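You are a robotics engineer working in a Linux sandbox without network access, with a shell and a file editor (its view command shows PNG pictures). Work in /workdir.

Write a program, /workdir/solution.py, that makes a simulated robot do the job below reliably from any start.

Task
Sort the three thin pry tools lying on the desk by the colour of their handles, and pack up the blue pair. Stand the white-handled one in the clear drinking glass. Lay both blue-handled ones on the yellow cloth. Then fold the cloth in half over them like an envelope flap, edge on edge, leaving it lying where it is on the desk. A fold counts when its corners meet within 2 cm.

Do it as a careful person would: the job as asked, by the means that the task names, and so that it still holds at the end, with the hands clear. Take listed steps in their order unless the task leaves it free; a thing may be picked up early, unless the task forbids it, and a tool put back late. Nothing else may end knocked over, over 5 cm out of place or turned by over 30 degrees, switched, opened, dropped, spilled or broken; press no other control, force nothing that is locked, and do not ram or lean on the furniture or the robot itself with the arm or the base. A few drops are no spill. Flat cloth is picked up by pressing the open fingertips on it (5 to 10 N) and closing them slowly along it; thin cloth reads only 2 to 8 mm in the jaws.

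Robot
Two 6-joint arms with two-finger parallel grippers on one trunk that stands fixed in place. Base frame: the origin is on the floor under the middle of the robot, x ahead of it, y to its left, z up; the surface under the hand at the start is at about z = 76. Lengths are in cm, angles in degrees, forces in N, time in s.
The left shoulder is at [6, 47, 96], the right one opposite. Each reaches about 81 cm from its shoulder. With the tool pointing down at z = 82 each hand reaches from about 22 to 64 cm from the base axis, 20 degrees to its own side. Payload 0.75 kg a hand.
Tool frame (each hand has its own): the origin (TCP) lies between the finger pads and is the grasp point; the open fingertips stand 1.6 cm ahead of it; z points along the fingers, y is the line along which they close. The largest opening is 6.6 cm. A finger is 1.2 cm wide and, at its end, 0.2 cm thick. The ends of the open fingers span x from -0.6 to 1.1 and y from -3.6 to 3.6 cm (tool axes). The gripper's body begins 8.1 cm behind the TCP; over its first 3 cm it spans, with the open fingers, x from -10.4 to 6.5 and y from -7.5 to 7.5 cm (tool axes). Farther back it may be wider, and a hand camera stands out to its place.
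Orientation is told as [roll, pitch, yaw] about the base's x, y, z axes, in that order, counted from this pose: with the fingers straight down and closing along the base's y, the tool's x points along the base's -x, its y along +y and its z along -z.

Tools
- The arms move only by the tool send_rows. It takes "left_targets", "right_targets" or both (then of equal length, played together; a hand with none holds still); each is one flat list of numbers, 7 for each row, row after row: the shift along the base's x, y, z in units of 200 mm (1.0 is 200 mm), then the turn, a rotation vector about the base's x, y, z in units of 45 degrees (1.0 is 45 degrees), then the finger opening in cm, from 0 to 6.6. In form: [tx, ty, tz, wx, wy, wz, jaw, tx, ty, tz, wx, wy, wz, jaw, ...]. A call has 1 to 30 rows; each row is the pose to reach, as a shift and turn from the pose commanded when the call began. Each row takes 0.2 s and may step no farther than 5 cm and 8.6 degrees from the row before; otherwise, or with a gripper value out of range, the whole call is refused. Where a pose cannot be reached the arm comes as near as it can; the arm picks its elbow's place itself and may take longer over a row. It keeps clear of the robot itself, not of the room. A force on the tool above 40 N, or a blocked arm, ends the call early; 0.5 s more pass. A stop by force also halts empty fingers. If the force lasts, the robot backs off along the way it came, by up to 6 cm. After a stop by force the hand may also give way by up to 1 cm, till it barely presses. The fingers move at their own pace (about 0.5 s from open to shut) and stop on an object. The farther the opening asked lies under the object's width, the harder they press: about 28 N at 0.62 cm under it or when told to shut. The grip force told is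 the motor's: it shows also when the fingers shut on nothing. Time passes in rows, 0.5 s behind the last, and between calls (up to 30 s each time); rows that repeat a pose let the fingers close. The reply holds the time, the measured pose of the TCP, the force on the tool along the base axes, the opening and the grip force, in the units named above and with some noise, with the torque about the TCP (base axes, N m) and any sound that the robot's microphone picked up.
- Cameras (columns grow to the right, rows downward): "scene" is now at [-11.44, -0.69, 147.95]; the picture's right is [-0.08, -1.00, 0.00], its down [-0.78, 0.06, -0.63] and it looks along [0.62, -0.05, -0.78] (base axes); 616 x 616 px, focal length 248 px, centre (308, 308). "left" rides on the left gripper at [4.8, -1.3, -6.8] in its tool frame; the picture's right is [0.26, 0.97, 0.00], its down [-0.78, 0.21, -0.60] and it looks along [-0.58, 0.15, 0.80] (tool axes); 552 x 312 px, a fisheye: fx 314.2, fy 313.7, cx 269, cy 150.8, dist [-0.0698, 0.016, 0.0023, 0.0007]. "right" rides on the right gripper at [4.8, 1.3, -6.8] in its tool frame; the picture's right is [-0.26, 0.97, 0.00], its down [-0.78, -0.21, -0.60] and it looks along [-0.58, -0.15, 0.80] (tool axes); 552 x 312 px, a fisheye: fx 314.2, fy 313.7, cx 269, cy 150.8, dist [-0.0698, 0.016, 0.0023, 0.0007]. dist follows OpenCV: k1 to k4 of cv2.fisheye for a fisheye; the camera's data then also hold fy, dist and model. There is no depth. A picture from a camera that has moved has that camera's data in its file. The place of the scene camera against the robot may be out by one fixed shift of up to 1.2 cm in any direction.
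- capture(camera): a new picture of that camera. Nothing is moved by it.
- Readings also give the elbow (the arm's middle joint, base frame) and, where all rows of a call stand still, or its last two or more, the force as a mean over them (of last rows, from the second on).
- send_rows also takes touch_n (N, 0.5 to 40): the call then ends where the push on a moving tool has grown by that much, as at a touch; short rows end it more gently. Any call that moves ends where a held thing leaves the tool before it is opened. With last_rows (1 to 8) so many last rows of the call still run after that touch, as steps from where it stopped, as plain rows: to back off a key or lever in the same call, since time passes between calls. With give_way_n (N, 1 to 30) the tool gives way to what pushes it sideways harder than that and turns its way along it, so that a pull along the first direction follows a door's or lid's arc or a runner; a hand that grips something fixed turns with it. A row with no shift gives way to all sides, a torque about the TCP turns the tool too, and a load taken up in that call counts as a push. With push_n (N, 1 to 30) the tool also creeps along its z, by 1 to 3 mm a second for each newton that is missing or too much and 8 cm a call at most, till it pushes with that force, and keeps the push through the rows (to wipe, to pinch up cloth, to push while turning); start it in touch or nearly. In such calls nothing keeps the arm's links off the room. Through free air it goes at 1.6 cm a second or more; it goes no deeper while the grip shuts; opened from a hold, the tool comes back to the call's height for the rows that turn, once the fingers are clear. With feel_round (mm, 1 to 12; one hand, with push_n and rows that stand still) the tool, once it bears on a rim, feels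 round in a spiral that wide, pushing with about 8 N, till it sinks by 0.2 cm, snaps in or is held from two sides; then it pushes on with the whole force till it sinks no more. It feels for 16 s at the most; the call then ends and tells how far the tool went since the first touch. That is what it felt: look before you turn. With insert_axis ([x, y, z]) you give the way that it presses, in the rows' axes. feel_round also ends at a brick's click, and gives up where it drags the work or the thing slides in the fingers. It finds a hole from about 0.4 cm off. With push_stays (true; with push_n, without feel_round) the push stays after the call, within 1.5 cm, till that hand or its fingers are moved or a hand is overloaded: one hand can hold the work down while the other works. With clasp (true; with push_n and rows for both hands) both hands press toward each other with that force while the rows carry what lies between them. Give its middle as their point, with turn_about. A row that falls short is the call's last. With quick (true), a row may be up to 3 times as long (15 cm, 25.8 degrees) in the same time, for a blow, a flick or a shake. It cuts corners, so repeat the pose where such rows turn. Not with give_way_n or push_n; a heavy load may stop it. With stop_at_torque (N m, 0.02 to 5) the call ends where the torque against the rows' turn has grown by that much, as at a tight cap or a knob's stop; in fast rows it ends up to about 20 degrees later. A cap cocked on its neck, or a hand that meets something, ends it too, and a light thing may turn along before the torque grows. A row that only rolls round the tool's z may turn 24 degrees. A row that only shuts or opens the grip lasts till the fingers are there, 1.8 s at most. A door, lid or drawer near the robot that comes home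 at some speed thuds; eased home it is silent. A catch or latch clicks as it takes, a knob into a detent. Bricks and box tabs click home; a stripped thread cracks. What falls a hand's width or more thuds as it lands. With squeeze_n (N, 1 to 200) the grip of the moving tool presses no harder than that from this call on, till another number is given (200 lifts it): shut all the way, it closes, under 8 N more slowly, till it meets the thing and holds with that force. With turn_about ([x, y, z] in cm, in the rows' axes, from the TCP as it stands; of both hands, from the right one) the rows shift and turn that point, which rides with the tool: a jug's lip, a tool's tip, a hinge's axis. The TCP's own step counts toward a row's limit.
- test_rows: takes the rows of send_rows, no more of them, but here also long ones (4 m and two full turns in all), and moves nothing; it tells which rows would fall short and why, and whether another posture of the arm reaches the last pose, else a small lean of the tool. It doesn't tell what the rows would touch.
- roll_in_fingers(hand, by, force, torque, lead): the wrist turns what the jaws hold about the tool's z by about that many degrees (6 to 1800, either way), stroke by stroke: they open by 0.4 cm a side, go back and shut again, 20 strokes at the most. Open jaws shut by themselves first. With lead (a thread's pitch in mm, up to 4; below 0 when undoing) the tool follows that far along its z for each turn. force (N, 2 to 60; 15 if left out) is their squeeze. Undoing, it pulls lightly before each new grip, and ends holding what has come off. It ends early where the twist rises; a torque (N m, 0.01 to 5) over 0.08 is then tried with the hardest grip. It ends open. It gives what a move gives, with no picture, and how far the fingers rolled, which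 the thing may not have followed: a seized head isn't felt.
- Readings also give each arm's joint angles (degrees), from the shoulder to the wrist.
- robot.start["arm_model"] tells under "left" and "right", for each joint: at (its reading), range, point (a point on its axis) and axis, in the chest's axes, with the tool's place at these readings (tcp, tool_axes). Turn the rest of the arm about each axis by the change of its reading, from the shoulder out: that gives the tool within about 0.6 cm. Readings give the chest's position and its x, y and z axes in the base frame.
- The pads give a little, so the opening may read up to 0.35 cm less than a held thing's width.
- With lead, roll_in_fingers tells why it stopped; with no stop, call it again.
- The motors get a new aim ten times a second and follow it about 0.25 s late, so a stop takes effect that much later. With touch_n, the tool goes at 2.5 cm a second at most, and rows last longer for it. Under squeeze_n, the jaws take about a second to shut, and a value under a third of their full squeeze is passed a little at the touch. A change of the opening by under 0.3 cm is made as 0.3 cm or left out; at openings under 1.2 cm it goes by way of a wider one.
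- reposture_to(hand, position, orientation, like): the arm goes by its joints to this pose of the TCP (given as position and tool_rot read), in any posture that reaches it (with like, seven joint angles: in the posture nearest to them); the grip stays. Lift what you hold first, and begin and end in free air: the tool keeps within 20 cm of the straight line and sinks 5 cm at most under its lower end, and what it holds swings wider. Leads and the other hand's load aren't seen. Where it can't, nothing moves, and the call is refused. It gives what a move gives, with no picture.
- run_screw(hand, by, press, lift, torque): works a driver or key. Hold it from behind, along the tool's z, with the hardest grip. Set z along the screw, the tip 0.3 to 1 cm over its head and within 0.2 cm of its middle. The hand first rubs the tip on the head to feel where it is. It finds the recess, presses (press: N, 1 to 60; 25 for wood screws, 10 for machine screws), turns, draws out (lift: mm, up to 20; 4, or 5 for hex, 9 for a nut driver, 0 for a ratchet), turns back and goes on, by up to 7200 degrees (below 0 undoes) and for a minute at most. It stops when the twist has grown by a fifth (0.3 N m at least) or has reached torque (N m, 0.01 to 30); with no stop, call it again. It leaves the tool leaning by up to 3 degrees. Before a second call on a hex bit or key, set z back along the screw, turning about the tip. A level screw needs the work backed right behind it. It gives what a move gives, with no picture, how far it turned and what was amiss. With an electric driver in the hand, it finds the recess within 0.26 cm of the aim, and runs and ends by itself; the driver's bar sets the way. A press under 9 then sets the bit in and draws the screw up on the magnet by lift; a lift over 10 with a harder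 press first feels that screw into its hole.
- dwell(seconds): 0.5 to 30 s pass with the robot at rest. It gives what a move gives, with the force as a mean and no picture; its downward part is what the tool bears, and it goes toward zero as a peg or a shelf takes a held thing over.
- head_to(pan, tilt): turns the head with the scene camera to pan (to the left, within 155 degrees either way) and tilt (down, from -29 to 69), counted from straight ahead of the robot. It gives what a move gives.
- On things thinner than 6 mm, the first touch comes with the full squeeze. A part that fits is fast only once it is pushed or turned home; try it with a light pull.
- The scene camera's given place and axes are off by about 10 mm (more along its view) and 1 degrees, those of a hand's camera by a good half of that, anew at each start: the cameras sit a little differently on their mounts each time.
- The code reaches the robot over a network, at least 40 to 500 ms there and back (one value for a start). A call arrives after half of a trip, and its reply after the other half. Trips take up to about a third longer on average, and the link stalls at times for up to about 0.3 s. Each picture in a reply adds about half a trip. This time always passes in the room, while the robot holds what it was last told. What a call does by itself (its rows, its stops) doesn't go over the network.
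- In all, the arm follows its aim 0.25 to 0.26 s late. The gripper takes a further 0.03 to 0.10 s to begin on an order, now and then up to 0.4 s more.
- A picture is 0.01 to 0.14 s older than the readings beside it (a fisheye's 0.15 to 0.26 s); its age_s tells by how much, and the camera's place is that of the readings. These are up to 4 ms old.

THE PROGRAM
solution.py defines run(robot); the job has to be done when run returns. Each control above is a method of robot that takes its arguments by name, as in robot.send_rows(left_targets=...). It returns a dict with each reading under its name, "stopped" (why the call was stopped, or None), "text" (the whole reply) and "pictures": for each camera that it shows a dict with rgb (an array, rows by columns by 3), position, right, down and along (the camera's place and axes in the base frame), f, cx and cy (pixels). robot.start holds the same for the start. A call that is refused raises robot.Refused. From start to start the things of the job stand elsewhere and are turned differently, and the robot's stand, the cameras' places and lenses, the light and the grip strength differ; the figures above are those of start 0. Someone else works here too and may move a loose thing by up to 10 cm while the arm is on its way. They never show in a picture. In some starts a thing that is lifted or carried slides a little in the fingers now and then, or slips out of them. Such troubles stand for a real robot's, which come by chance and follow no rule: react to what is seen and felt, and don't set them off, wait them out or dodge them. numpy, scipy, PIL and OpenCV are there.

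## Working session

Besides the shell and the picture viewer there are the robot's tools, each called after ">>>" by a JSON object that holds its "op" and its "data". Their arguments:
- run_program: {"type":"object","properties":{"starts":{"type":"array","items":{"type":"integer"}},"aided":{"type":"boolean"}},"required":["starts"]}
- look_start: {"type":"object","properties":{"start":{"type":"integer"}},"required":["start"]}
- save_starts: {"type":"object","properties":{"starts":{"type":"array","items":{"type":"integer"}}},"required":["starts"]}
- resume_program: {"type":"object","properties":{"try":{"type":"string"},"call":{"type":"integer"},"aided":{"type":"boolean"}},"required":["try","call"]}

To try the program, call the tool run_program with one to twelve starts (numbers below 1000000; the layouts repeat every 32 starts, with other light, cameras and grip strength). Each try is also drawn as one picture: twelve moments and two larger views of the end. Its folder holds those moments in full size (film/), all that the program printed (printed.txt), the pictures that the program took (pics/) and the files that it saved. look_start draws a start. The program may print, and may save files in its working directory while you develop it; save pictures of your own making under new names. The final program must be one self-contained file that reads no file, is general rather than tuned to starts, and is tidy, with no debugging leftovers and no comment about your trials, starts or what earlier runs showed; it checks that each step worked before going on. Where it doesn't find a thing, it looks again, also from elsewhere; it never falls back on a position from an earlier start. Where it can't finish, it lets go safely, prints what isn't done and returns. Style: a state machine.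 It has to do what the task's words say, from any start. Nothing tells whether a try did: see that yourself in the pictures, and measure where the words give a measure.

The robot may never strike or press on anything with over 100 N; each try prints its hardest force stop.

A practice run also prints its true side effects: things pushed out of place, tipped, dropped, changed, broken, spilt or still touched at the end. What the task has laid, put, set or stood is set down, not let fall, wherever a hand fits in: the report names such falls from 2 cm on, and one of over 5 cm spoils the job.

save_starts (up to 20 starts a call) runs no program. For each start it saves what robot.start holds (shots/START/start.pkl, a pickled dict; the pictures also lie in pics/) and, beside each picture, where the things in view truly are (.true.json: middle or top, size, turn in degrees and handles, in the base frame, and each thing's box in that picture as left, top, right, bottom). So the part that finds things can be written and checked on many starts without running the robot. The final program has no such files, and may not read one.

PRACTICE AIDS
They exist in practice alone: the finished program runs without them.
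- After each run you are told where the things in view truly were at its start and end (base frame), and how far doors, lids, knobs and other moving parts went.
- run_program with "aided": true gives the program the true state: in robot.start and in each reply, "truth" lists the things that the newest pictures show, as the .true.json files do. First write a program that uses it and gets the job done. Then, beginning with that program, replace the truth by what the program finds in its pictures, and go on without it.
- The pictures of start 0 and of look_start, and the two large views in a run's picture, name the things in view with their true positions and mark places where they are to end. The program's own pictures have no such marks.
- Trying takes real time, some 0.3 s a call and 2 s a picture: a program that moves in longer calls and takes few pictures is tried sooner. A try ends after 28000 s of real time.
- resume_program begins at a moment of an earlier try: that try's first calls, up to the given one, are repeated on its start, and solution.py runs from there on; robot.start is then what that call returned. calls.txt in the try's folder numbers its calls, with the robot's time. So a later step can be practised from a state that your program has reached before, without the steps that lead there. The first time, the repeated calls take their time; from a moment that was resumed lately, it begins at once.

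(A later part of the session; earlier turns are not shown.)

```bash
cd /workdir && cat dev/t.py
```

```text
# ---------------------------------------------------------------- the job

DESK = 76.0
CLOTH_TOP = DESK + 0.4
LOW, CLEAR, HIGH = DESK + 6.0, DESK + 17.0, DESK + 24.0     # heights to travel at
GRIP_FROM_BUTT = {"white": 2.7, "blue": 4.2}
PACKING_DEPTHS = (9.5, 6.5)                                 # of the blue tools, from the cloth's near edge
PINCH_JAW, PINCH_GAP, PINCH_FORCE = 3.5, 0.7, 7.0           # the outer finger starts just beyond the tip
PAD_OFFSET = 0.25                                           # of the finger pads from the TCP
LEFT, RIGHT = 1, -1
SEARCH = ((0, 0), (0, 10), (0, -10), (10, 0), (-6, 0), (10, 14), (10, -14), (0, 22), (0, -22), (20, 0))
FOLD = {2: dict(peak=12.0, lift=1.5, short=1.3, inside=1.1, out=33.0, low=2.3, bow=0.0),
        1: dict(peak=11.0, lift=1.0, short=2.0, inside=1.6, out=33.0, low=2.3, bow=0.3),
        0: dict(peak=11.0, lift=1.5, short=1.0, inside=1.9, out=38.0, low=2.3, bow=0.0)}


class Cloth:
    """The spread cloth. Its near edge stays; its far edge is folded over onto that."""

    def __init__(self, corners):
        edges = np.roll(corners, 1, axis=0) - corners
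        self.size = np.linalg.norm(edges, axis=1).mean()
        self.middle = corners.mean(axis=0)
        self.ahead = bearing(self.middle - min(corners + edges / 2, key=length))

    def vector(self, far, left):
        return far * heading(self.ahead) + left * heading(self.ahead + 90.0)

    def point(self, depth, left):
        return self.middle + self.vector(depth - self.size / 2, left)

    def place(self, point):
        """A point's depth behind the near edge and its distance to the left of the middle."""
        offset = point - self.point(0.0, 0.0)
        return offset @ heading(self.ahead), offset @ heading(self.ahead + 90.0)

    def near_corner(self, side):
        return self.point(0.0, side * self.size / 2)

    def far_corner(self, side):
        return self.point(self.size, side * self.size / 2)

    def will_cover(self, tool):
        ends = [self.place(tool.point(along)) for along in (0.0, TOOL_LENGTH)]
        return all(1.5 < depth < self.size / 2 - 1.5 and abs(left) < self.size / 2 - 1.0 for depth, left in ends)


class Grip:
    """A hand's hold on a far corner of the cloth."""

    def __init__(self, side, corner, diagonal):
        self.side, self.corner, self.diagonal = side, corner, diagonal
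        self.target = None      # the near corner that it goes to
        self.yaw_ahead = None   # the hand's yaw with the outer finger on the far side
        self.askew = 0.0        # between the jaws and the corner's diagonal


class Job:
    """A state machine: each state is a method that returns the next one."""

    def __init__(self, robot):
        self.robot = robot
        self.rig = Rig(robot)
        self.todo = ["stand the white tool in the glass", "lay both blue tools on the cloth", "fold the cloth"]
        self.arm = None             # the arm that handles the tools
        self.cloth = None
        self.scene_shift = np.zeros(3)
        self.tool_spot = None       # where to begin looking for a tool
        self.picked_at = None
        self.glass = None
        self.leans_toward = None
        self.packed = []
        self.landed = []            # the sides whose far corner has been folded over
        self.grips = {}             # by arm
        self.after_setback = {self.stand_white: self.pick_white, self.lay_blue: self.pick_blue,
                              self.check_white: self.pick_white, self.pinch_corners: self.check_cloth,
                              self.carry_flap: self.check_cloth, self.land_flap: self.check_cloth,
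                              self.release_flap: self.check_cloth}

    def run(self):
        state, setbacks = self.look_round, {}
        while state:
            try:
                state = state()
            except (Setback, self.robot.Refused) as trouble:
                print(f"{state.__name__}: {trouble}")
                setbacks[state] = setbacks.get(state, 0) + 1
                state = self.recover(state) if setbacks[state] < 6 else None
        self.finish()

    # ------------------------------------------------------------ states

    def look_round(self):
        """Finds the cloth, checks the hand cameras over it and chooses the arm for the tools."""
        self.park()
        scene = self.see_cloth()
        blue = [tool.middle for tool in blue_tools(scene, self.cloth.middle, 45.0, DESK, 0.15)]
        blue.sort(key=lambda middle: length(middle - self.cloth.middle))
        self.tool_spot = blue[0] if blue else self.cloth.point(7.0, self.cloth.size / 2 + 8.0)
        self.arm = min(self.rig.arms, key=lambda arm: length(self.tool_spot - arm.shoulder[XY]))
        for arm in sorted(self.rig.arms, key=lambda arm: arm is self.arm):
            self.check_camera(arm)
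            if arm is not self.arm:
                self.park()
        self.align_scene_camera()
        return self.find_glass

    def find_glass(self):
        for view, point in self.views_round(self.tool_spot):
            glass, share = find_glass(view, point + self.cloth.vector(8.0, 0.0), 16.0, DESK)
            if share > 0.45 and self.cloth.place(glass)[0] < self.cloth.size and self.see_glass(glass, 24.0, 26.0):
                return self.stand_white if self.arm.holding else self.pick_white
        raise Setback("the glass is not to be seen")

    def pick_white(self):
        self.pick("white")
        return self.stand_white

    def stand_white(self):
        """Tips the hand until the tool hangs blade down, and sets it on the bottom of the glass."""
        arm, rig = self.arm, self.rig
        if not self.see_glass(self.glass, 20.0, 18.0):
            return self.find_glass
        standing, path = self.way_into_glass()
        rig.play({arm: path})
        rig.steer({arm: standing[XYZ] + [0.0, 0.0, GLASS_HEIGHT + 0.5]}, 1.0, 0.3)
        rig.steer({arm: standing[XYZ]}, 0.8)
        self.expect_held()
        rig.grip(arm, [1.3, 1.6, 2.0, 2.5, 3.5, 3.5])
        rig.shift(arm, [0.0, 0.0, 3.0] - 4.0 * axes_of(arm.aim)[:, 2], 1.5)
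        rig.move(arm, arm.drawn_in(changed(arm.aim, z=HIGH, lean=arm.aim[LEAN] / 2, jaw=OPEN)))
        return self.check_white

    def check_white(self):
        for distance in (24.0, 19.0, 29.0):
            view = self.see_glass(self.glass, distance, 24.0)
            if view and bar_across_rim(view, self.glass, self.leans_toward, DESK) > 0.75:
                self.todo.pop(0)
                return self.pick_blue
        raise Setback("the white tool is not to be seen in the glass")

    def pick_blue(self):
        self.pick("blue")
        return self.lay_blue

    def lay_blue(self):
        """Sets the tool down along the near edge, on the half of the cloth that stays."""
        arm, rig, cloth = self.arm, self.rig, self.cloth
        taken = [cloth.place(tool.middle)[0] for tool in self.packed]
        depth = max(PACKING_DEPTHS, key=lambda depth: min((abs(depth - other) for other in taken), default=depth))
        side = np.sign(cloth.place(arm.shoulder[XY])[1])
        for left in side * np.arange(2.5, 10.0, 0.5):
            laid = pose(cloth.point(depth, left), self.picked_at[Z] + 0.7, cloth.ahead - 90.0 * side, jaw=0.0)
            if arm.stretch(laid) < REACH - 1.0:
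                break
        path = rig.route(arm, changed(laid, z=LOW), LOW)
        if any(length(q[XY] + along * heading(q[YAW]) - self.glass) < GLASS_RADIUS + 2.0
               for q in path for along in (0.0, 5.0, 9.5)):
            path = rig.route(arm, changed(laid, z=LOW), CLEAR)
        rig.play({arm: path})
        below = Plan(rig.look(arm), laid[XY], 3.5, CLOTH_TOP, 0.1)
        if yellow(below.rgb[below.seen & ~finger(below.rgb)]).mean() < 0.7:
            self.park()
            self.see_cloth()
            raise Setback("the cloth is not under the tool")
        rig.steer({arm: laid[XYZ] + [0.0, 0.0, 1.2]}, 1.0, 0.3)
        rig.steer({arm: laid[XYZ]}, 0.4)
        self.expect_held()
        rig.grip(arm, [1.3, 1.6, 2.0, 2.0])
        rig.shift(arm, (0.0, 0.0, 6.0), 1.5)
        return self.check_blue

    def check_blue(self):
        arm, cloth = self.arm, self.cloth
        spot = arm.at[XY] + 2.0 * heading(arm.aim[YAW])
        self.rig.travel(arm, arm.viewpoint(np.r_[spot, CLOTH_TOP], 24.0, arm.aim[YAW], 28.0), LOW)
        tools = blue_tools(self.rig.look(arm), spot, 16.0, CLOTH_TOP, 0.1)
        self.packed = [tool for tool in tools if cloth.will_cover(tool)]
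        if len(self.packed) < 2:
            return self.pick_blue
        self.todo.pop(0)
        return self.check_cloth

    def check_cloth(self):
        """Sees how far the fold has got and chooses the corners to take: both, where both arms reach."""
        left, right = self.rig.arms
        self.park()
        scene = self.see_scene()
        self.grips = {}
        corners = find_cloth(scene, DESK)
        if corners is not None and is_square(corners):
            self.cloth, self.landed = Cloth(corners), []
        cloth = self.cloth
        tip = farthest_cloth(scene, cloth.point(cloth.size / 4, 0.0), cloth.ahead, DESK)
        if tip is None:
            self.see_cloth()
            return self.check_cloth
        depth, aside = cloth.place(tip)
        nearer = min(left, right, key=lambda arm: length(cloth.middle - arm.shoulder[XY]))
        if depth < 0.64 * cloth.size:
            self.todo.pop(0)
            return None
        if corners is not None and is_square(corners):
            self.grips = {arm: Grip(side, cloth.far_corner(side), cloth.ahead + 45.0 * side)
                          for arm, side in ((left, LEFT), (right, RIGHT))}
            if any(self.pinch_pose(arm, grip) is None for arm, grip in self.grips.items()):
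                self.grips = {nearer: self.grips[nearer]}
        elif len(self.landed) < 2:
            side = -self.landed[0] if self.landed else np.sign(aside)
            self.grips = {nearer: Grip(side, tip, cloth.ahead)}
        else:
            return None
        return self.pinch_corners

    def pinch_corners(self):
        for arm, grip in self.grips.items():
            self.pinch(arm, grip)
        return self.carry_flap

    def carry_flap(self):
        """Carries the held corners over in an arch, turning the hands so that the cloth hangs untwisted."""
        cloth = self.cloth
        p = FOLD[len(self.grips) - len(self.landed)]
        self.rig.steer({arm: np.r_[arm.at[XY] + cloth.vector(-0.8, 0.0), DESK + 3.5]
                        for arm in self.grips if arm.at[Z] < DESK + 2.0}, 1.0, 0.9)
        arches = {}
        for arm, grip in self.grips.items():
            grip.target = cloth.near_corner(grip.side)
            end = pose(self.over_target(grip, 8.0), DESK + 8.0 + p["lift"],
                       grip.yaw_ahead - grip.side * p["out"], cloth.vector(5.0, 0.0))
            while arm.stretch(end) > REACH - 1.0 and length(end[LEAN]) < 30.0:
                end[LEAN] += heading(bearing(end[XY] - arm.shoulder[XY]))
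            top = min(DESK + p["peak"] + 1.0, end[Z] + length(end[XY] - arm.at[XY]) / 2)
            arches[arm] = arch(arm.at, end, top)
        self.rig.play(arches)
        return self.land_flap

    def over_target(self, grip, before):
        p = FOLD[len(self.grips) - len(self.landed)]
        short = p["short"] + 0.07 * abs(grip.askew)
        before = max(before - short, 0.0)
        return (grip.target + self.cloth.vector(short, -grip.side * (p["inside"] + p["bow"] * before))
                + before * heading(bearing(grip.corner - grip.target)))

    def land_flap(self):
        """Draws the held corners down to the near corners, watching where those lie."""
        rig, cloth, grips = self.rig, self.cloth, self.grips
        p = FOLD[len(grips) - len(self.landed)]
        seen = set()
        for before, height in ((5.0, 5.0 + p["lift"]), (p["short"] + 0.8, p["low"] + 0.1 + 0.6 * p["lift"]), (0.0, p["low"])):
            for arm, grip in grips.items():
                found = cloth_corner(rig.look(arm), grip.target, cloth.ahead + 135.0 * grip.side, CLOTH_TOP, 5.0, False)
                print('' if found else 'NOLOW',end='')
                if found and length(found[0] - grip.target) < (2.0 if arm in seen else 5.0):
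                    grip.target = found[0]
                    seen.add(arm)
            rig.steer({arm: np.r_[self.over_target(grip, before), DESK + height] for arm, grip in grips.items()}, 0.7)
        if not all(arm.holding for arm in grips):
            raise Setback("a corner slipped out of the fingers")
        return self.release_flap

    def release_flap(self):
        rig, cloth, grips = self.rig, self.cloth, self.grips
        rig.play({arm: list(np.linspace(arm.aim, changed(arm.aim, jaw=3.0), 6)[1:]) for arm in grips})
        self.landed += [grip.side for grip in grips.values()]
        rig.play({arm: glide(arm.aim, arm.drawn_in(changed(arm.aim, z=arm.aim[Z] + 8.0)), 1.0) for arm in grips})
        return self.check_cloth

    # ------------------------------------------------------------ looking

    def see_scene(self):
        return View(self.robot.capture(camera="scene")["pictures"]["scene"], self.scene_shift)

    def see_cloth(self):
        """Turns the head to the spread cloth and notes where it lies."""
        for pan in (None, 0.0, -40.0, 40.0, -80.0, 80.0):
            if pan is not None:
                self.robot.head_to(pan=pan, tilt=50.0)
            scene = self.see_scene()
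            corners = find_cloth(scene, DESK)
            if corners is None:
                continue
            sight = np.r_[corners.mean(axis=0), DESK] - scene.origin
            if sight @ scene.axes[2] < 0.998 * length(sight):
                self.robot.head_to(pan=bearing(sight), tilt=bearing([length(sight[XY]), -sight[Z]]))
                scene = self.see_scene()
                corners = find_cloth(scene, DESK)
            if corners is not None:
                self.cloth = Cloth(corners)
                return scene
        raise Setback("the cloth is not to be seen")

    def check_camera(self, arm):
        """Measures where a hand's camera sits, with the fingertips against the bright cloth."""
        yaw = bearing(self.cloth.middle - arm.shoulder[XY])
        for back in (5.0, 8.0, 2.0):
            hover = pose(self.cloth.middle - back * heading(yaw), LOW + 1.0, yaw)
            if arm.stretch(hover) < REACH:
                self.rig.travel(arm, hover, CLEAR)
                arm.camera_shift = np.zeros(3)
                shift = camera_shift(self.rig.look(arm), arm)
                if shift is not None:
                    arm.camera_shift = shift
                    return

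    def align_scene_camera(self):
        """Corrects the scene camera by a corner of the cloth that the hand sees from close by."""
        arm, cloth = self.arm, self.cloth
        side = np.sign(cloth.place(self.tool_spot)[1])
        corner = cloth.near_corner(side)
        self.rig.travel(arm, arm.viewpoint(np.r_[corner, CLOTH_TOP], 19.0, cloth.ahead, 24.0), LOW)
        found = cloth_corner(self.rig.look(arm), corner, cloth.ahead + 135.0 * side, CLOTH_TOP, 7.0)
        if found:
            self.scene_shift[XY] += found[0] - corner
            cloth.middle += found[0] - corner
            self.tool_spot = self.tool_spot + found[0] - corner

    def views_round(self, spot):
        """Looks at a spot of the desk from above, and then at its surroundings."""
        arm = self.arm
        for offset in SEARCH:
            point = spot + self.cloth.vector(*offset)
            q = arm.viewpoint(np.r_[point, DESK], 31.0, self.cloth.ahead, 23.0, 0.0 if arm.holding else OPEN)
            if arm.stretch(q) < REACH and self.cloth.place(point)[0] < self.cloth.size - 3.0:
                self.rig.travel(arm, q, CLEAR)
                yield self.rig.look(arm), point

    def see_glass(self, near, distance, off_fingers):
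        """Looks down into the glass until it is where the hand looks; returns that view, or None."""
        arm = self.arm
        for _ in range(4):
            yaw = bearing(near - arm.shoulder[XY])
            rim = np.r_[near, DESK + GLASS_HEIGHT]
            self.rig.travel(arm, arm.viewpoint(rim, distance, yaw, off_fingers, 0.0 if arm.holding else OPEN), CLEAR)
            view = self.rig.look(arm)
            glass, share = find_glass(view, near, 11.0, DESK)
            if share < 0.55 or self.cloth.place(glass)[0] > self.cloth.size + 2.0:
                return None
            if length(glass - near) < 2.0:
                self.glass = glass
                return view
            near = glass
        return None

    def loose_tool(self, view, colour, near, half):
        """The tool of that colour that lies nearest to a point and is not yet where it belongs, or None."""
        if colour == "white":
            tools = white_tools(view, near, half, DESK)
            tools = [tool for tool in tools if tool.score > max(0.65, tools[0].score - 0.05)]
        else:
            tools = [tool for tool in blue_tools(view, near, half, DESK, 0.1)
                     if tool.score > 0.5 and not self.cloth.will_cover(tool)]
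        return min(tools, key=lambda tool: length(tool.middle - near), default=None)

    # ------------------------------------------------------------ handling

    def park(self):
        self.rig.play({arm: self.rig.route(arm, pose(arm.shoulder[XY] + 30.0 * heading(-30.0 * np.sign(arm.shoulder[1])),
                                                     HIGH + 3.0, 0.0, jaw=0.0 if arm.holding else OPEN), HIGH)
                       for arm in self.rig.arms})

    def pick(self, colour):
        """Finds a tool, comes down on its handle while watching that it stays, and lifts it."""
        arm, rig = self.arm, self.rig
        for view, point in self.views_round(self.tool_spot):
            tool = self.loose_tool(view, colour, point, 22.0)
            if tool:
                rig.travel(arm, arm.viewpoint(np.r_[tool.middle, DESK], 21.0, tool.yaw, 29.0), CLEAR)
                tool = self.loose_tool(rig.look(arm), colour, tool.middle, 14.0)
            if tool:
                break
        else:
            raise Setback(f"no {colour} tool is to be seen")
        self.tool_spot = tool.middle
        for height, allowed in ((4.2, 2.0), (2.0, 0.8)):
            handle = tool.point(GRIP_FROM_BUTT[colour])
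            if height > 3.0:
                rig.move(arm, arm.unwound(pose(handle, LOW, tool.yaw, jaw=4.0)), step=2.0)
            else:
                rig.move(arm, changed(arm.aim, yaw=arm.aim[YAW] + wrap(tool.yaw - arm.at[YAW])))
            rig.steer({arm: np.r_[handle, DESK + height]}, 1.0, 0.3)
            seen = self.loose_tool(rig.look(arm), colour, tool.middle, 10.0)
            if not seen or length(seen.middle - tool.middle) > allowed or abs(wrap(seen.yaw - tool.yaw)) > 10.0:
                raise Setback(f"the {colour} tool is not where it was")
            tool = seen
        rig.press(arm, np.r_[tool.point(GRIP_FROM_BUTT[colour]), DESK], 3.5)
        self.picked_at = arm.at.copy()
        rig.ease(arm)
        rig.grip(arm, [3.0, 2.0, 1.2, 0.0, 0.0, 0.0, 0.0])
        self.expect_held()
        rig.shift(arm, (0.0, 0.0, 4.0), 1.0)
        self.expect_held()

    def expect_held(self):
        if not 0.3 < self.arm.gap < 1.0:
            raise Setback("the tool is not in the fingers")

    def way_into_glass(self):
        """The pose in which the held tool stands in the glass, and a path to a point above that."""
        arm = self.arm
        tip = np.array([GRIP_FROM_BUTT["white"] - TOOL_LENGTH, 0.0, -TOOL_RADIUS])
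        for toward in self.cloth.ahead + np.array([90.0, 75.0, 60.0, 45.0, 30.0, 15.0, 0.0, -30.0, -60.0, -90.0]):
            standing = pose((0.0, 0.0), 0.0, toward + 180.0, 68.0 * heading(toward), 0.0)
            standing[XYZ] = np.r_[self.glass - 1.2 * heading(toward), DESK + GLASS_FLOOR + 0.3] - axes_of(standing) @ tip
            standing = arm.unwound(standing)
            above = changed(standing, z=standing[Z] + GLASS_HEIGHT + 3.0)
            path = self.rig.route(arm, above, above[Z])
            if arm.stretch(standing) < REACH - 2.0 and self.rig.can_follow(arm, path + glide(above, standing)):
                self.leans_toward = toward
                return standing, path
        raise Setback("the hand cannot get to the glass")

    def pinch_pose(self, arm, grip):
        """Fingers astride a corner, about along its diagonal, in reach and clear of the glass; or None."""
        for turn in sorted(np.arange(-36.0, 37.0, 4.0), key=abs):
            outward = grip.diagonal + turn
            yaw = min(outward + 90.0, outward - 90.0,
                      key=lambda yaw: abs(wrap(yaw - bearing(grip.corner - arm.shoulder[XY]))))
            spot = grip.corner + (PINCH_GAP - PINCH_JAW / 2) * heading(outward) + PAD_OFFSET * heading(yaw)
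            poses = (pose(spot, CLOTH_TOP, yaw, lean * heading(yaw), PINCH_JAW) for lean in range(28))
            q = next((q for q in poses if arm.stretch(q) < REACH - 0.5), None)
            if q is not None and length((tcp_of(q) + axes_of(q) @ arm.eye)[XY] - self.glass) > GLASS_RADIUS + 2.3:
                return arm.unwound(q)
        return None

    def pinch(self, arm, grip):
        """Slides a far corner against the outer finger, so that its tip rises into the jaws."""
        rig = self.rig
        for distance in (21.0, 28.0):
            yaw = bearing(grip.corner - arm.shoulder[XY])
            rig.travel(arm, arm.viewpoint(np.r_[grip.corner, CLOTH_TOP], distance, yaw, 24.0), CLEAR)
            found = cloth_corner(rig.look(arm), grip.corner, grip.diagonal, CLOTH_TOP, 7.0)
            if found:
                break
        else:
            raise Setback("a far corner of the cloth is not to be seen")
        grip.corner = found[0]
        if abs(wrap(found[1] - grip.diagonal)) > 12.0:
            grip.diagonal = found[1]
        q = self.pinch_pose(arm, grip)
        if q is None:
            raise Setback("a far corner of the cloth is out of reach")
        offset = q[XY] - grip.corner
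        rig.move(arm, *(arm.drawn_in(changed(q, z=z, jaw=2.6)) for z in (arm.aim[Z], LOW + 1.0)), step=2.0)
        for height in (3.4, 1.6):
            rig.steer({arm: np.r_[grip.corner + offset, CLOTH_TOP + height]}, 1.0, 0.25)
            found = cloth_corner(rig.look(arm), grip.corner, grip.diagonal, CLOTH_TOP, 3.5)
            if found:
                grip.corner = found[0]
            rig.steer({arm: np.r_[grip.corner + offset, CLOTH_TOP + height]}, 0.6)
        rig.grip(arm, [PINCH_JAW])
        rig.press(arm, np.r_[grip.corner + offset, CLOTH_TOP], PINCH_FORCE)
        rig.grip(arm, [*np.arange(PINCH_JAW - 0.4, 1.1, -0.4), 0.0, 0.0, 0.0, 0.0])
        if not arm.holding:
            raise Setback("the fingers missed the cloth")
        outward = q[YAW] + 90.0 * np.sign(wrap(grip.diagonal - q[YAW]))
        grip.yaw_ahead = q[YAW] + wrap(self.cloth.ahead - outward)
        grip.askew = wrap(outward - grip.diagonal)

    # ------------------------------------------------------------ setbacks

    def recover(self, state):
        """Gets the hands clear after a setback and tells where to go on."""
        try:
            if state in (self.carry_flap, self.land_flap):
                empty = [arm for arm in self.grips if not arm.holding]
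                if len(empty) < len(self.grips):
                    for arm in empty:
                        del self.grips[arm]
                        self.rig.grip(arm, [3.0])
                        self.rise(arm)
                    return state
            if state in (self.stand_white, self.lay_blue, self.find_glass) and self.arm.holding:
                self.rise(self.arm)
                return state
            self.let_go()
        except (Setback, self.robot.Refused) as trouble:
            print(f"recovering: {trouble}")
        return self.after_setback.get(state, state)

    def rise(self, arm):
        if arm.at[Z] < CLEAR:
            self.rig.move(arm, arm.drawn_in(changed(arm.aim, z=arm.aim[Z] + CLEAR - arm.at[Z])), step=1.5)

    def let_go(self):
        for arm in self.rig.arms:
            if arm.aim[JAW] == 0.0:
                self.rig.grip(arm, [1.3, 2.0, 3.0, 3.0])
            self.rise(arm)

    def finish(self):
        try:
            if self.arm and self.arm.holding and not self.grips:
                self.rig.travel(self.arm, changed(self.picked_at, z=LOW, jaw=0.0), CLEAR)
                self.rig.steer({self.arm: self.picked_at[XYZ] + [0.0, 0.0, 0.4]})
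            self.let_go()
            self.park()
        except (Setback, self.robot.Refused) as trouble:
            print(f"parking: {trouble}")
        print("Not done: " + "; ".join(self.todo) if self.todo else "Done.")


def arch(start, end, top, rows=34):
    """Poses from start to end along an arch whose top has the given height."""
    rise, fall = max(top - start[Z], 0.1), max(top - end[Z], 0.1)
    middle = rise ** (2 / 3) / (rise ** (2 / 3) + fall ** (2 / 3))
    return [changed(start + u * (end - start), z=top - rise * abs(u / middle - 1.0) ** 1.5, jaw=0.0)
            for u in np.linspace(0.0, 1.0, rows + 1)[1:]]


def run(robot):
    Job(robot).run()
```

```bash
cd /workdir && cat dev/v0.py dev/v2.py; cat dev/d.py dev/p.py dev/quiet.py dev/lg.sh dev/mk2.sh dev/caps.py dev/tr.py
```

```text
# ---------------------------------------------------------------- pictures

class View:
    """A picture together with the camera that took it."""

    def __init__(self, picture, shift=0.0):
        self.rgb = np.asarray(picture["rgb"], np.float32)
        self.origin = np.array(picture["position"], float) + shift
        self.axes = np.array([picture[key] for key in ("right", "down", "along")], float)
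        self.focal = np.array([picture["f"], picture.get("fy", picture["f"])])
        self.centre = np.array([picture["cx"], picture["cy"]])
        self.dist = picture.get("dist")

    def pixels(self, points):
        local = (np.asarray(points, float) - self.origin) @ self.axes.T
        if self.dist is None:
            scale = 1.0 / np.maximum(local[..., 2], 1e-3)
        else:
            radius = np.hypot(local[..., 0], local[..., 1]) + 1e-9
            angle = np.minimum(np.arctan2(radius, local[..., 2]), 1.5)
            scale = angle * np.polyval([*self.dist[::-1], 1.0], angle ** 2) / radius
        return local[..., :2] * scale[..., None] * self.focal + self.centre

    def sample(self, points):
        """The colours at a grid of points in the room, and which of the points are in the picture."""
        pixels = self.pixels(points).astype(np.float32)
        inside = np.all((pixels >= 0) & (pixels <= np.array(self.rgb.shape[1::-1]) - 1), axis=-1)
        return cv2.remap(self.rgb, pixels, None, cv2.INTER_LINEAR, borderMode=cv2.BORDER_REPLICATE), inside


class Plan:
    """A level rectangle of the room as a view shows it, drawn to scale; its columns run along the yaw."""

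    def __init__(self, view, centre, half, z, cell, yaw=0.0):
        self.cell = cell
        self.along, self.across = (np.arange(-round(h / cell), round(h / cell) + 1) * cell
                                   for h in np.broadcast_to(half, 2))
        self.xy = (np.asarray(centre[:2]) + self.along[None, :, None] * heading(yaw)
                   + self.across[:, None, None] * heading(yaw + 90.0))
        self.rgb, self.seen = view.sample(np.dstack([self.xy, np.full(self.xy.shape[:2], z)]))

    def cells(self, cm):
        return max(1, int(round(cm / self.cell)))

    def blur(self, image, cm):
        return cv2.GaussianBlur(image, (0, 0), cm / self.cell)


def yellow(rgb):
    red, green, blue = np.moveaxis(rgb, -1, 0)
    return (red > 70) & (green < 1.1 * red) & (green > 0.58 * red) & (blue < 0.58 * green)


def blueness(rgb):
    red, green, blue = np.moveaxis(rgb, -1, 0)
    return np.minimum(blue - red, 3.0 * (blue - 0.85 * green)) / (blue + 25.0)


def dark(rgb):
    return rgb.max(axis=-1) < 75


def camera_shift(view, arm):
    """How far a hand's camera sits from its given place, in the tool frame, judged by the fingertips."""
    brightness = cv2.GaussianBlur(view.rgb[..., :2].max(axis=-1), (0, 0), 0.8)
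    tips, found = [], []
    for side in (-1.0, 1.0):
        tip = arm.tcp + arm.axes @ [0.4, side * (arm.gap / 2 + 0.05), FINGERTIP[2]]
        expected = view.pixels(tip)
        outward = view.pixels(tip + arm.axes @ [0.3, -0.1 * side, 0.3]) - expected
        rows, columns = np.indices(brightness.shape)
        window = np.hypot(columns - expected[0], rows - expected[1]) < 80
        finger, ground = np.percentile(brightness[window], [4, 70])
        parts, _ = ndimage.label(ndimage.binary_opening(brightness < 0.6 * finger + 0.4 * ground))
        shape = np.isin(parts, [p for p in np.unique(parts[-1]) if p]) & window
        if ground < finger + 50 or not shape.any():
            return None
        points = np.argwhere(shape)[:, ::-1]
        apex = points[np.argmax(points @ outward)]
        if not 0.03 < shape[np.hypot(columns - apex[0], rows - apex[1]) < 14].mean() < 0.36:
            return None
        tips.append(tip)
        found.append(apex + outward / length(outward))
    fit = optimize.least_squares(lambda s: (view.pixels(np.array(tips) - arm.axes @ s) - found).ravel(), np.zeros(3))
    return fit.x if np.abs(fit.fun).max() < 4.0 and length(fit.x) < 3.0 else None


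def find_cloth(view, desk):
    """The corners of the largest solid yellow patch on the desk, counterclockwise, or None."""
    plan = Plan(view, (40.0, 0.0), (60.0, 110.0), desk + CLOTH_THICKNESS, 0.25)
    patch = ndimage.binary_fill_holes(yellow(plan.rgb) & plan.seen)
    disc = cv2.getStructuringElement(cv2.MORPH_ELLIPSE, (plan.cells(2.5) | 1,) * 2)
    parts, count = ndimage.label(cv2.morphologyEx(patch.astype(np.uint8), cv2.MORPH_OPEN, disc))
    best = (None, 0.0)
    for label in range(1, count + 1):
        points = plan.xy[parts == label].astype(np.float32)
        box = cv2.minAreaRect(points)
        area = len(points) * plan.cell ** 2
        solid = area / max(np.prod(box[1]), 1.0)
        if area > 250.0 and solid > 0.75 and max(box[1]) < 45.0 and area * solid ** 4 > best[1]:
            best = (cv2.boxPoints(box).astype(float), area * solid ** 4)
    return best[0]


def is_square(corners):
    sides = np.linalg.norm(np.roll(corners, 1, axis=0) - corners, axis=1)
    return sides.min() > 0.88 * sides.max()


def farthest_cloth(view, inside, toward, desk):
    """The point farthest toward a bearing of the yellow patch round a given point, or None."""
    plan = Plan(view, inside, 36.0, desk + CLOTH_THICKNESS, 0.25, toward)
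    parts, _ = ndimage.label(ndimage.binary_opening(yellow(plan.rgb) & plan.seen, iterations=3))
    near = np.bincount(parts[np.linalg.norm(plan.xy - inside, axis=2) < 8.0])[1:]
    if not near.any():
        return None
    rows, columns = np.nonzero(parts == 1 + np.argmax(near))
    tip = columns >= columns.max() - 2
    return plan.xy[rows[tip], columns[tip]].mean(axis=0)


def cloth_corner(view, near, outward, z, half=5.0, by_finger=True):
    """The tip of the cloth farthest along a bearing and the way that it points, or None where it is hidden."""
    plan = Plan(view, near, half, z, 0.05, outward)
    cloth = ndimage.binary_opening(yellow(plan.rgb) & plan.seen, iterations=2)
    parts, count = ndimage.label(cloth)
    inner = np.bincount(parts[:, plan.along < 0.0].ravel(), minlength=count + 1)[1:]
    if not count or inner.max() * plan.cell ** 2 < 2.0:
        return None
    rows, columns = np.nonzero(parts == 1 + np.argmax(inner))
    tip = columns >= columns.max() - 2
    point = plan.xy[rows[tip], columns[tip]].mean(axis=0) + 0.15 * heading(outward)
    around = Plan(view, point, 0.4, z, 0.05, outward)
    behind = Plan(view, point - 1.2 * heading(outward), 0.35, z, 0.05, outward)
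    if (columns.max() > len(plan.along) - 4 or not around.seen.all() or by_finger and finger(around.rgb).mean() > 0.1
            or yellow(behind.rgb).mean() < 0.7):
        return None
    body = plan.xy[rows, columns]
    return point, bearing(point - body[np.linalg.norm(body - point, axis=1) < 3.0].mean(axis=0))


def finger(rgb):
    return dark(rgb) & (rgb[..., 1] < 1.25 * rgb[..., 0] + 8.0)

import pickle, os, sys
np.set_printoptions(precision=1, suppress=True, linewidth=200)
def ticket(kind):
    for i in range(100):
        try: os.mkdir(f'/workdir/dev/tick/{kind}{i}'); return i
        except FileExistsError: pass
class Spy:
    def __init__(s,r): s.r=r; s.start=r.start; s.Refused=r.Refused; s.last=r.start; s.n=0; s.job=None; s.truth=None
    def __getattr__(s,k): return getattr(s.r,k)
    def send_rows(s,**k): s.last=s.r.send_rows(**k); return s.last
    def capture(s,camera):
        r=s.r.capture(camera=camera); f=sys._getframe(1)
        while f.f_code.co_name in('look','see_scene','<genexpr>','<dictcomp>'): f=f.f_back
        s.truth=r.get('truth')
        pickle.dump({**s.last,**r,'cal':{a.side:a.camera_shift for a in s.job.rig.arms}},open(f"cap_{s.n:02d}_{f.f_code.co_name.replace('_','')}_{camera}.pkl",'wb')); s.n+=1
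        return r
def report(job,tag):
    job.robot.capture(camera='scene'); T=job.robot.truth
    if not T: return
    for t in T:
        if 'cloth' in t['name']:
            c=np.array(t['own_corners']); f=job.cloth.ahead; E=np.array([[*heading(f),0],[*heading(f+90),0],[0,0,1]])
            if tag=='pinched': print('z',c[3,2],c[2,2],*[f'g{a.gap}/{a.aim[YAW]:.0f}' for a in job.grips],end=' '); job.c0=getattr(job,'c0',c)
            elif tag=='held': print(tag,E@(c[3]-c[0]),E@(c[2]-c[1]),end=' ')
            else: print(tag,E@(c[3]-c[0]),E@(c[2]-c[1]),round(length(c[3]-c[0]),1),round(length(c[2]-c[1]),1),'drag',(E@(c[0]-job.c0[0]))[:2],(E@(c[1]-job.c0[1]))[:2],end=' ')
def hook(name,after):
    old=getattr(Job,name)
    def new(self,*a):
        r=old(self,*a); after(self); return r
    new.__name__=name; setattr(Job,name,new)
_pinch=Job.pinch
def pinched(self,arm,grip): _pinch(self,arm,grip); self.robot.capture(camera=arm.side)
Job.pinch=pinched
hook('pinch_corners',lambda j:report(j,'pinched'))
hook('land_flap',lambda j:report(j,'held'))
hook('release_flap',lambda j:report(j,'LAID'))
_press=Rig.press
def press(self,arm,spot,force):
    L=[]; sh=self.shift
    def shift(a,by,**k): sh(a,by,**k); L.append(np.r_[a.at[XYZ]-spot,a.lag[Z],a.force])
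    self.shift=shift
    try:
        _press(self,arm,spot,force)
        if force>5: self.robot.capture(camera=arm.side)
    finally:
        del self.shift; open('press.txt','a').write(f'{arm.side} {spot} yaw {arm.aim[YAW]:.0f} lean {length(arm.aim[LEAN]):.0f}\n'+np.array2string(np.array(L),precision=2)+'\n')
Rig.press=press
PAR=[{}]; PAR1=[{}]; ONLY_FOLD=False
def run(robot):
    one=robot.start['head pan, tilt'][0]<-25 or robot.start['right_position'][1]<-30; k=ticket('one' if one else 'two'); P=PAR1 if one else PAR; p=P[k%len(P)]; print(k,' '.join(f'{a}={b}' for a,b in p.items()))
    for key,v in p.items():
        if key[-1] in '012': FOLD[int(key[-1])][key[:-1]]=v
        else: globals()[key]=v
    spy=Spy(robot); job=Job(spy); spy.job=job
    if ONLY_FOLD: job.pick_white=job.check_cloth; job.todo=job.todo[2:]
    job.run()
ONLY_FOLD=True
PAR=[{}]
PAR1=[{},{},dict(peak1=9.5,lift1=0.3,bow1=0.5)]

_run=run
def run(robot):
    import sys,traceback
    with open('log.txt','w') as f:
        o=sys.stdout; sys.stdout=f
        try: _run(robot)
        except Exception as e: print('CRASH',repr(e)[:120],[(t.name,t.lineno) for t in traceback.extract_tb(e.__traceback__)][1:])
        finally: sys.stdout=o
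#!/bin/bash
for d in /workdir/runs/$1_*; do echo "$(basename $d | cut -c10-): $(cat $d/log.txt | cut -c1-600 | sed 's/ (the readings are.*//; s/; the commanded pose.*//; s/, approached as far.*//; s/the force on the tool passed its limit//' | tr '\n' ' ' | tr -s ' ' | sed 's/\[ /[/g; s/ \]/]/g')"; done | sort -k2 -n
#!/bin/bash
cd /workdir; rm -rf dev/tick; mkdir -m 777 dev/tick; cd dev; cat m.py v0.py v1.py v2.py $(for n in "$@"; do echo $n.py; done) quiet.py > ../solution.py; python3 -m py_compile ../solution.py
"montage of pickled captures: caps.py COLS SCALE files (scene pictures are cropped round the cloth)"
import sys,cv2,pickle,numpy as np,os
sys.path.insert(0,'/workdir/dev'); from cam import *
cols=int(sys.argv[1]); sc=float(sys.argv[2]); ims=[]; W,H=int(552*sc),int(312*sc)
for f in sys.argv[3:]:
    d=pickle.load(open(f,'rb')); cam,p=next(iter(d['pictures'].items())); im=np.ascontiguousarray(p['rgb'][...,::-1]); st=int(f.split('start')[1].split('/')[0])%32
    if cam=='scene':
        c=proj(p,[[42,-55,78]] if st in(11,18) else [[35,-2,78]])[0]; s=p['f']/248*(75 if st in(11,18) else 90)
        M=np.array([[W/(2*s),0,W/2-c[0]*W/(2*s)],[0,W/(2*s),H/2-c[1]*W/(2*s)]]); im=cv2.warpAffine(im,M,(W,H),flags=cv2.INTER_CUBIC)
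    else: im=cv2.resize(im,(W,H),interpolation=cv2.INTER_AREA)
    cv2.putText(im,f.split('start')[1].split('/')[0]+':'+os.path.basename(f)[4:-4],(3,14),0,0.5,(0,0,255),1); ims.append(im)
while len(ims)%cols: ims.append(np.zeros_like(ims[0]))
cv2.imwrite('/workdir/dev/a.png',np.vstack([np.hstack(ims[i:i+cols]) for i in range(0,len(ims),cols)]))
"trace of cloth corners over the captures from the first pinch on: tr.py dirs"
import pickle,glob,sys,numpy as np
for D in sys.argv[1:]:
    c0=None; out=[]
    for f in sorted(glob.glob(D+'/cap_*.pkl')):
        if not any(k in f for k in('landflap','report')): continue
        d=pickle.load(open(f,'rb')); c=[np.array(t['own_corners']) for t in d.get('truth',[]) if 'cloth' in t['name']]
        if not c: continue
        c=c[0]
        if c0 is None: c0=c; a=np.radians(-45 if c[0,1]<-30 else 0); E=np.array([[np.cos(a),np.sin(a),0],[-np.sin(a),np.cos(a),0],[0,0,1]]); continue
        F=lambda v:','.join(f'{x:.1f}' for x in v)
        out.append(f"R {F(E@(c[2]-c0[1]))} lowR {F((E@(c[1]-c0[1]))[:2])} lowL {F((E@(c[0]-c0[0]))[:2])}")
        if len(out)==4: break
    print(D[5:],' | '.join(out))
```

```bash
cd /workdir && cat dev/v1.py; ls runs | tail -12
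```

```text
# ---------------------------------------------------------------- finding things

TOOL_LENGTH, HANDLE_LENGTH, TOOL_RADIUS = 13.4, 7.4, 0.35
GLASS_RADIUS, GLASS_HEIGHT, GLASS_FLOOR = 3.85, 9.2, 1.2
CLOTH_THICKNESS = 0.35


class Tool:
    """A pry tool lying flat; its yaw points from the handle to the blade."""

    def __init__(self, colour, middle, yaw, score):
        self.colour, self.middle, self.yaw, self.score = colour, np.asarray(middle, float), yaw, score

    def point(self, from_butt):
        return self.middle + (from_butt - TOOL_LENGTH / 2) * heading(self.yaw)


def thin_lines(rgb, cell):
    """How clearly, from 0 to 1, each cell lies on a thin line that runs along the rows."""
    def cells(cm):
        return int(round(cm / cell))

    def smooth(image, cm):
        return cv2.GaussianBlur(image, (1, 0), 0.01, sigmaY=cm / cell)

    light = cv2.blur(np.log(rgb[..., ::2] + 30.0), (cells(1.2) | 1, 1))
    ridge = cv2.dilate(np.abs(smooth(light, 0.07) - smooth(light, 0.35)), np.ones((cells(0.6) | 1, 1), np.uint8))
    beside = np.roll(ridge, cells(1.5), 0), np.roll(ridge, -cells(1.5), 0)
    level = smooth(light, 0.2)
    step = np.abs(np.roll(level, cells(1.0), 0) - np.roll(level, -cells(1.0), 0))
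    clear = ridge - 1.5 * np.minimum(*beside) - 0.25 * step - 0.003
    return np.clip(np.maximum(clear[..., 0], clear[..., 1]) / 0.015, 0.0, 1.0)


def blue_tools(view, centre, half, desk, cell):
    plan = Plan(view, centre, half, desk + TOOL_RADIUS, cell)
    blue = plan.blur(blueness(plan.rgb), 0.06) * plan.seen
    parts, count = ndimage.label(blue > 0.2, np.ones((3, 3)))
    tools = []
    for label, box in enumerate(ndimage.find_objects(parts), 1):
        inside = parts[box] == label
        if inside.sum() * cell ** 2 < 1.0:
            continue
        points = plan.xy[box][inside & (blue[box] > 0.45 * blue[box][inside].max())]
        middle = points.mean(axis=0)
        spread, axes = np.linalg.eigh(np.cov(points.T))
        width, extent = np.sqrt(12.0 * np.abs(spread))
        if not (4.5 < extent < 9.5 and width < 1.5):
            continue
        strip = Plan(view, middle, (11.0, 2.5), desk + TOOL_RADIUS, 0.1, bearing(axes[:, 1]))
        line = (thin_lines(strip.rgb, strip.cell) * strip.seen)[np.abs(strip.across) < 0.25].max(axis=0)
        blade = {sign: line[np.abs(sign * strip.along - extent / 2 - 3.0) < 2.3].mean() for sign in (-1, 1)}
        sign = max(blade, key=blade.get)
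        joint = middle + sign * axes[:, 1] * extent / 2
        tools.append(Tool("blue", joint - sign * axes[:, 1] * (HANDLE_LENGTH - TOOL_LENGTH / 2),
                          bearing(sign * axes[:, 1]), blade[sign] - blade[-sign]))
    return tools


def white_tool_along(view, middle, yaw, desk):
    """Fits a white-handled tool to a line seen near the given one."""
    best = None
    for turn in np.arange(-6.0, 6.1, 1.0):
        strip = Plan(view, middle, (12.0, 2.5), desk + TOOL_RADIUS, 0.05, yaw + turn)
        known = strip.seen & ~dark(strip.blur(strip.rgb, 0.3))
        light = np.log(strip.rgb[..., 2] + 30.0)
        body = np.abs(strip.along) < TOOL_LENGTH / 2
        bands = light - cv2.blur(light, (1, strip.cells(1.0) | 1))
        sharp = np.abs(cv2.blur(bands * known, (strip.cells(5.0) | 1, 1))) ** 2
        sharp = ndimage.gaussian_filter1d(sharp[:, body].mean(axis=1), 0.2 / strip.cell)
        row = np.argmax(sharp * (np.abs(strip.across) < 0.8))
        if best is None or sharp[row] > best[0]:
            best = sharp[row], strip, known, light, row, yaw + turn
    _, strip, known, light, row, yaw = best
    off = np.abs(strip.across - strip.across[row])
    beside = [np.median(light[np.abs(strip.across - strip.across[row] - side) < 0.2][:, body]) for side in (-0.9, 0.9)]
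    if abs(beside[0] - beside[1]) > 0.25:
        return None
    known = known[off < 0.6].all(axis=0)
    line = thin_lines(strip.rgb, strip.cell)[off < 0.15].max(axis=0)
    bar = light[off < 0.2].mean(axis=0) - light[(off > 0.38) & (off < 0.65)].mean(axis=0)
    bar = np.clip(bar / 0.06, -1.0, 1.0)
    fits = []
    for sign in (-1.0, 1.0):
        for offset in np.arange(-3.0, 3.01, 0.1):
            s = sign * (strip.along - offset) + TOOL_LENGTH / 2
            handle, blade = known & (s > 0) & (s < HANDLE_LENGTH), known & (s > HANDLE_LENGTH) & (s < TOOL_LENGTH)
            beyond = known & (np.abs(s - TOOL_LENGTH / 2 - np.sign(s) * (TOOL_LENGTH / 2 + 1.5)) < 1.2)
            if min(handle.sum(), blade.sum()) * strip.cell > 3.0:
                score = (0.3 * line[handle].mean() + 0.4 * line[blade].mean()
                         + 0.2 * (bar[handle].mean() - bar[blade].mean()) - line[beyond].sum() * strip.cell / 6.0)
                fits.append((score, sign, offset, strip.rgb[off < 0.2][:, handle].reshape(-1, 3)))
    if not fits:
        return None
    score, sign, offset, colours = max(fits, key=lambda fit: fit[0])
    colour = np.percentile(colours, 30, axis=0)
    if colour.min() < max(0.72 * colour.max(), 0.65 * np.percentile(strip.rgb[strip.seen].max(axis=1), 75)):
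        return None
    middle = middle + offset * heading(yaw) + strip.across[row] * heading(yaw + 90.0)
    return Tool("white", middle, wrap(yaw + 90.0 - 90.0 * sign), score)


def white_tools(view, centre, half, desk):
    plan = Plan(view, centre, half, desk + TOOL_RADIUS, 0.1)
    size = len(plan.along)
    usable = plan.seen & ~dark(plan.blur(plan.rgb, 0.3)) & (plan.blur(blueness(plan.rgb), 0.4) < 0.1)
    layers = np.dstack([plan.rgb, usable]).astype(np.float32)
    lines = []
    for yaw in np.arange(0.0, 180.0, 4.0):
        turn = cv2.getRotationMatrix2D((size // 2, size // 2), yaw, 1.0)
        turned = cv2.warpAffine(layers, turn, (size, size), borderMode=cv2.BORDER_CONSTANT)
        line = thin_lines(turned[..., :3], plan.cell) * cv2.erode(turned[..., 3], np.ones((9, 1), np.uint8))
        score = (2.0 * cv2.blur(line, (plan.cells(TOOL_LENGTH), 5))
                 - 1.3 * cv2.blur(line, (plan.cells(1.3 * TOOL_LENGTH), 5)))
        for _ in range(2):
            _, peak, _, (column, row) = cv2.minMaxLoc(score)
            middle = centre + plan.along[column] * heading(yaw) + plan.across[row] * heading(yaw + 90.0)
            lines.append((peak, middle, yaw))
            cv2.circle(score, (column, row), plan.cells(3.0), 0.0, -1)
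    distinct = []
    for peak, middle, yaw in sorted(lines, key=lambda found: -found[0]):
        if peak > 0.35 and len(distinct) < 6 and all(length(middle - other) > 2.0 for other, _ in distinct):
            distinct.append((middle, yaw))
    tools = [white_tool_along(view, middle, yaw, desk) for middle, yaw in distinct]
    return sorted((tool for tool in tools if tool), key=lambda tool: -tool.score)


def find_glass(view, centre, half, desk):
    """The middle of the ring that looks most like the glass's rim, and how much of the ring shows."""
    plan = Plan(view, centre, half + GLASS_RADIUS + 0.5, desk + GLASS_HEIGHT, 0.1)
    light = np.log(plan.rgb[..., 1] + 30.0)
    known = (plan.seen & ~ndimage.binary_dilation(dark(plan.blur(plan.rgb, 0.35)), iterations=4)).astype(np.float32)
    light = plan.blur(light, 0.09)
    xx, yy, xy = (cv2.Sobel(light, cv2.CV_32F, *order, ksize=3) / 4.0 for order in ((2, 0), (0, 2), (1, 1)))
    margin = plan.cells(GLASS_RADIUS + 0.5)
    angles = np.arange(0.0, 360.0, 5.0)
    ridges = []
    for c, s in map(heading, angles[:len(angles) // 2]):
        across = c * c * xx + 2 * c * s * xy + s * s * yy
        along = s * s * xx - 2 * c * s * xy + c * c * yy
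        ridges.append(np.clip((across - 2.0 * np.abs(along)) / 0.012, 0.0, 1.0) * known)
    best = (None, 0.0)
    for radius in GLASS_RADIUS + np.arange(-0.3, 0.31, 0.075):
        votes = weight = 0.0
        for index, angle in enumerate(angles):
            dx, dy = np.round(radius / plan.cell * heading(angle)).astype(int)
            part = np.s_[margin + dy:len(light) - margin + dy, margin + dx:len(light) - margin + dx]
            votes = votes + ridges[index % len(ridges)][part]
            weight = weight + known[part]
        share = votes / np.maximum(weight, 0.7 * len(angles))
        row, column = np.unravel_index(np.argmax(share), share.shape)
        if share[row, column] > best[1]:
            best = (plan.xy[margin + row, margin + column], float(share[row, column]))
    return best


def bar_across_rim(view, glass, toward, desk):
    """How clearly a pale bar reaches out of the glass over its rim, about toward a bearing; 1 is clear."""
    best = 0.0
    for angle in toward + np.arange(-70.0, 71.0, 2.5):
        for turn in np.arange(-30.0, 31.0, 7.5):
            strip = Plan(view, glass + GLASS_RADIUS * heading(angle), (2.6, 1.0), desk + GLASS_HEIGHT, 0.07, angle + turn)
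            light = np.log(strip.rgb[..., 2] + 30.0)
            bands = light - cv2.blur(light, (1, strip.cells(0.7) | 1))
            middle = np.abs(strip.across) < 0.55
            inner, outer = (np.median(bands[middle][:, part], axis=1) for part in (strip.along < -0.4, strip.along > 0.4))
            rim = light[:, np.abs(strip.along) < 0.4].min(axis=1)
            gap = rim[np.abs(strip.across) < 0.2].mean() - max(rim[strip.across > 0.6].mean(), rim[strip.across < -0.6].mean())
            if strip.seen.all():
                best = max(best, min(inner.std() / 0.02, outer.std() / 0.02, gap / 0.3))
    return best
028_start53
028_start75
028_start82
028_start85
029_start11
029_start18
029_start21
029_start43
029_start50
029_start75
029_start82
029_start85
```

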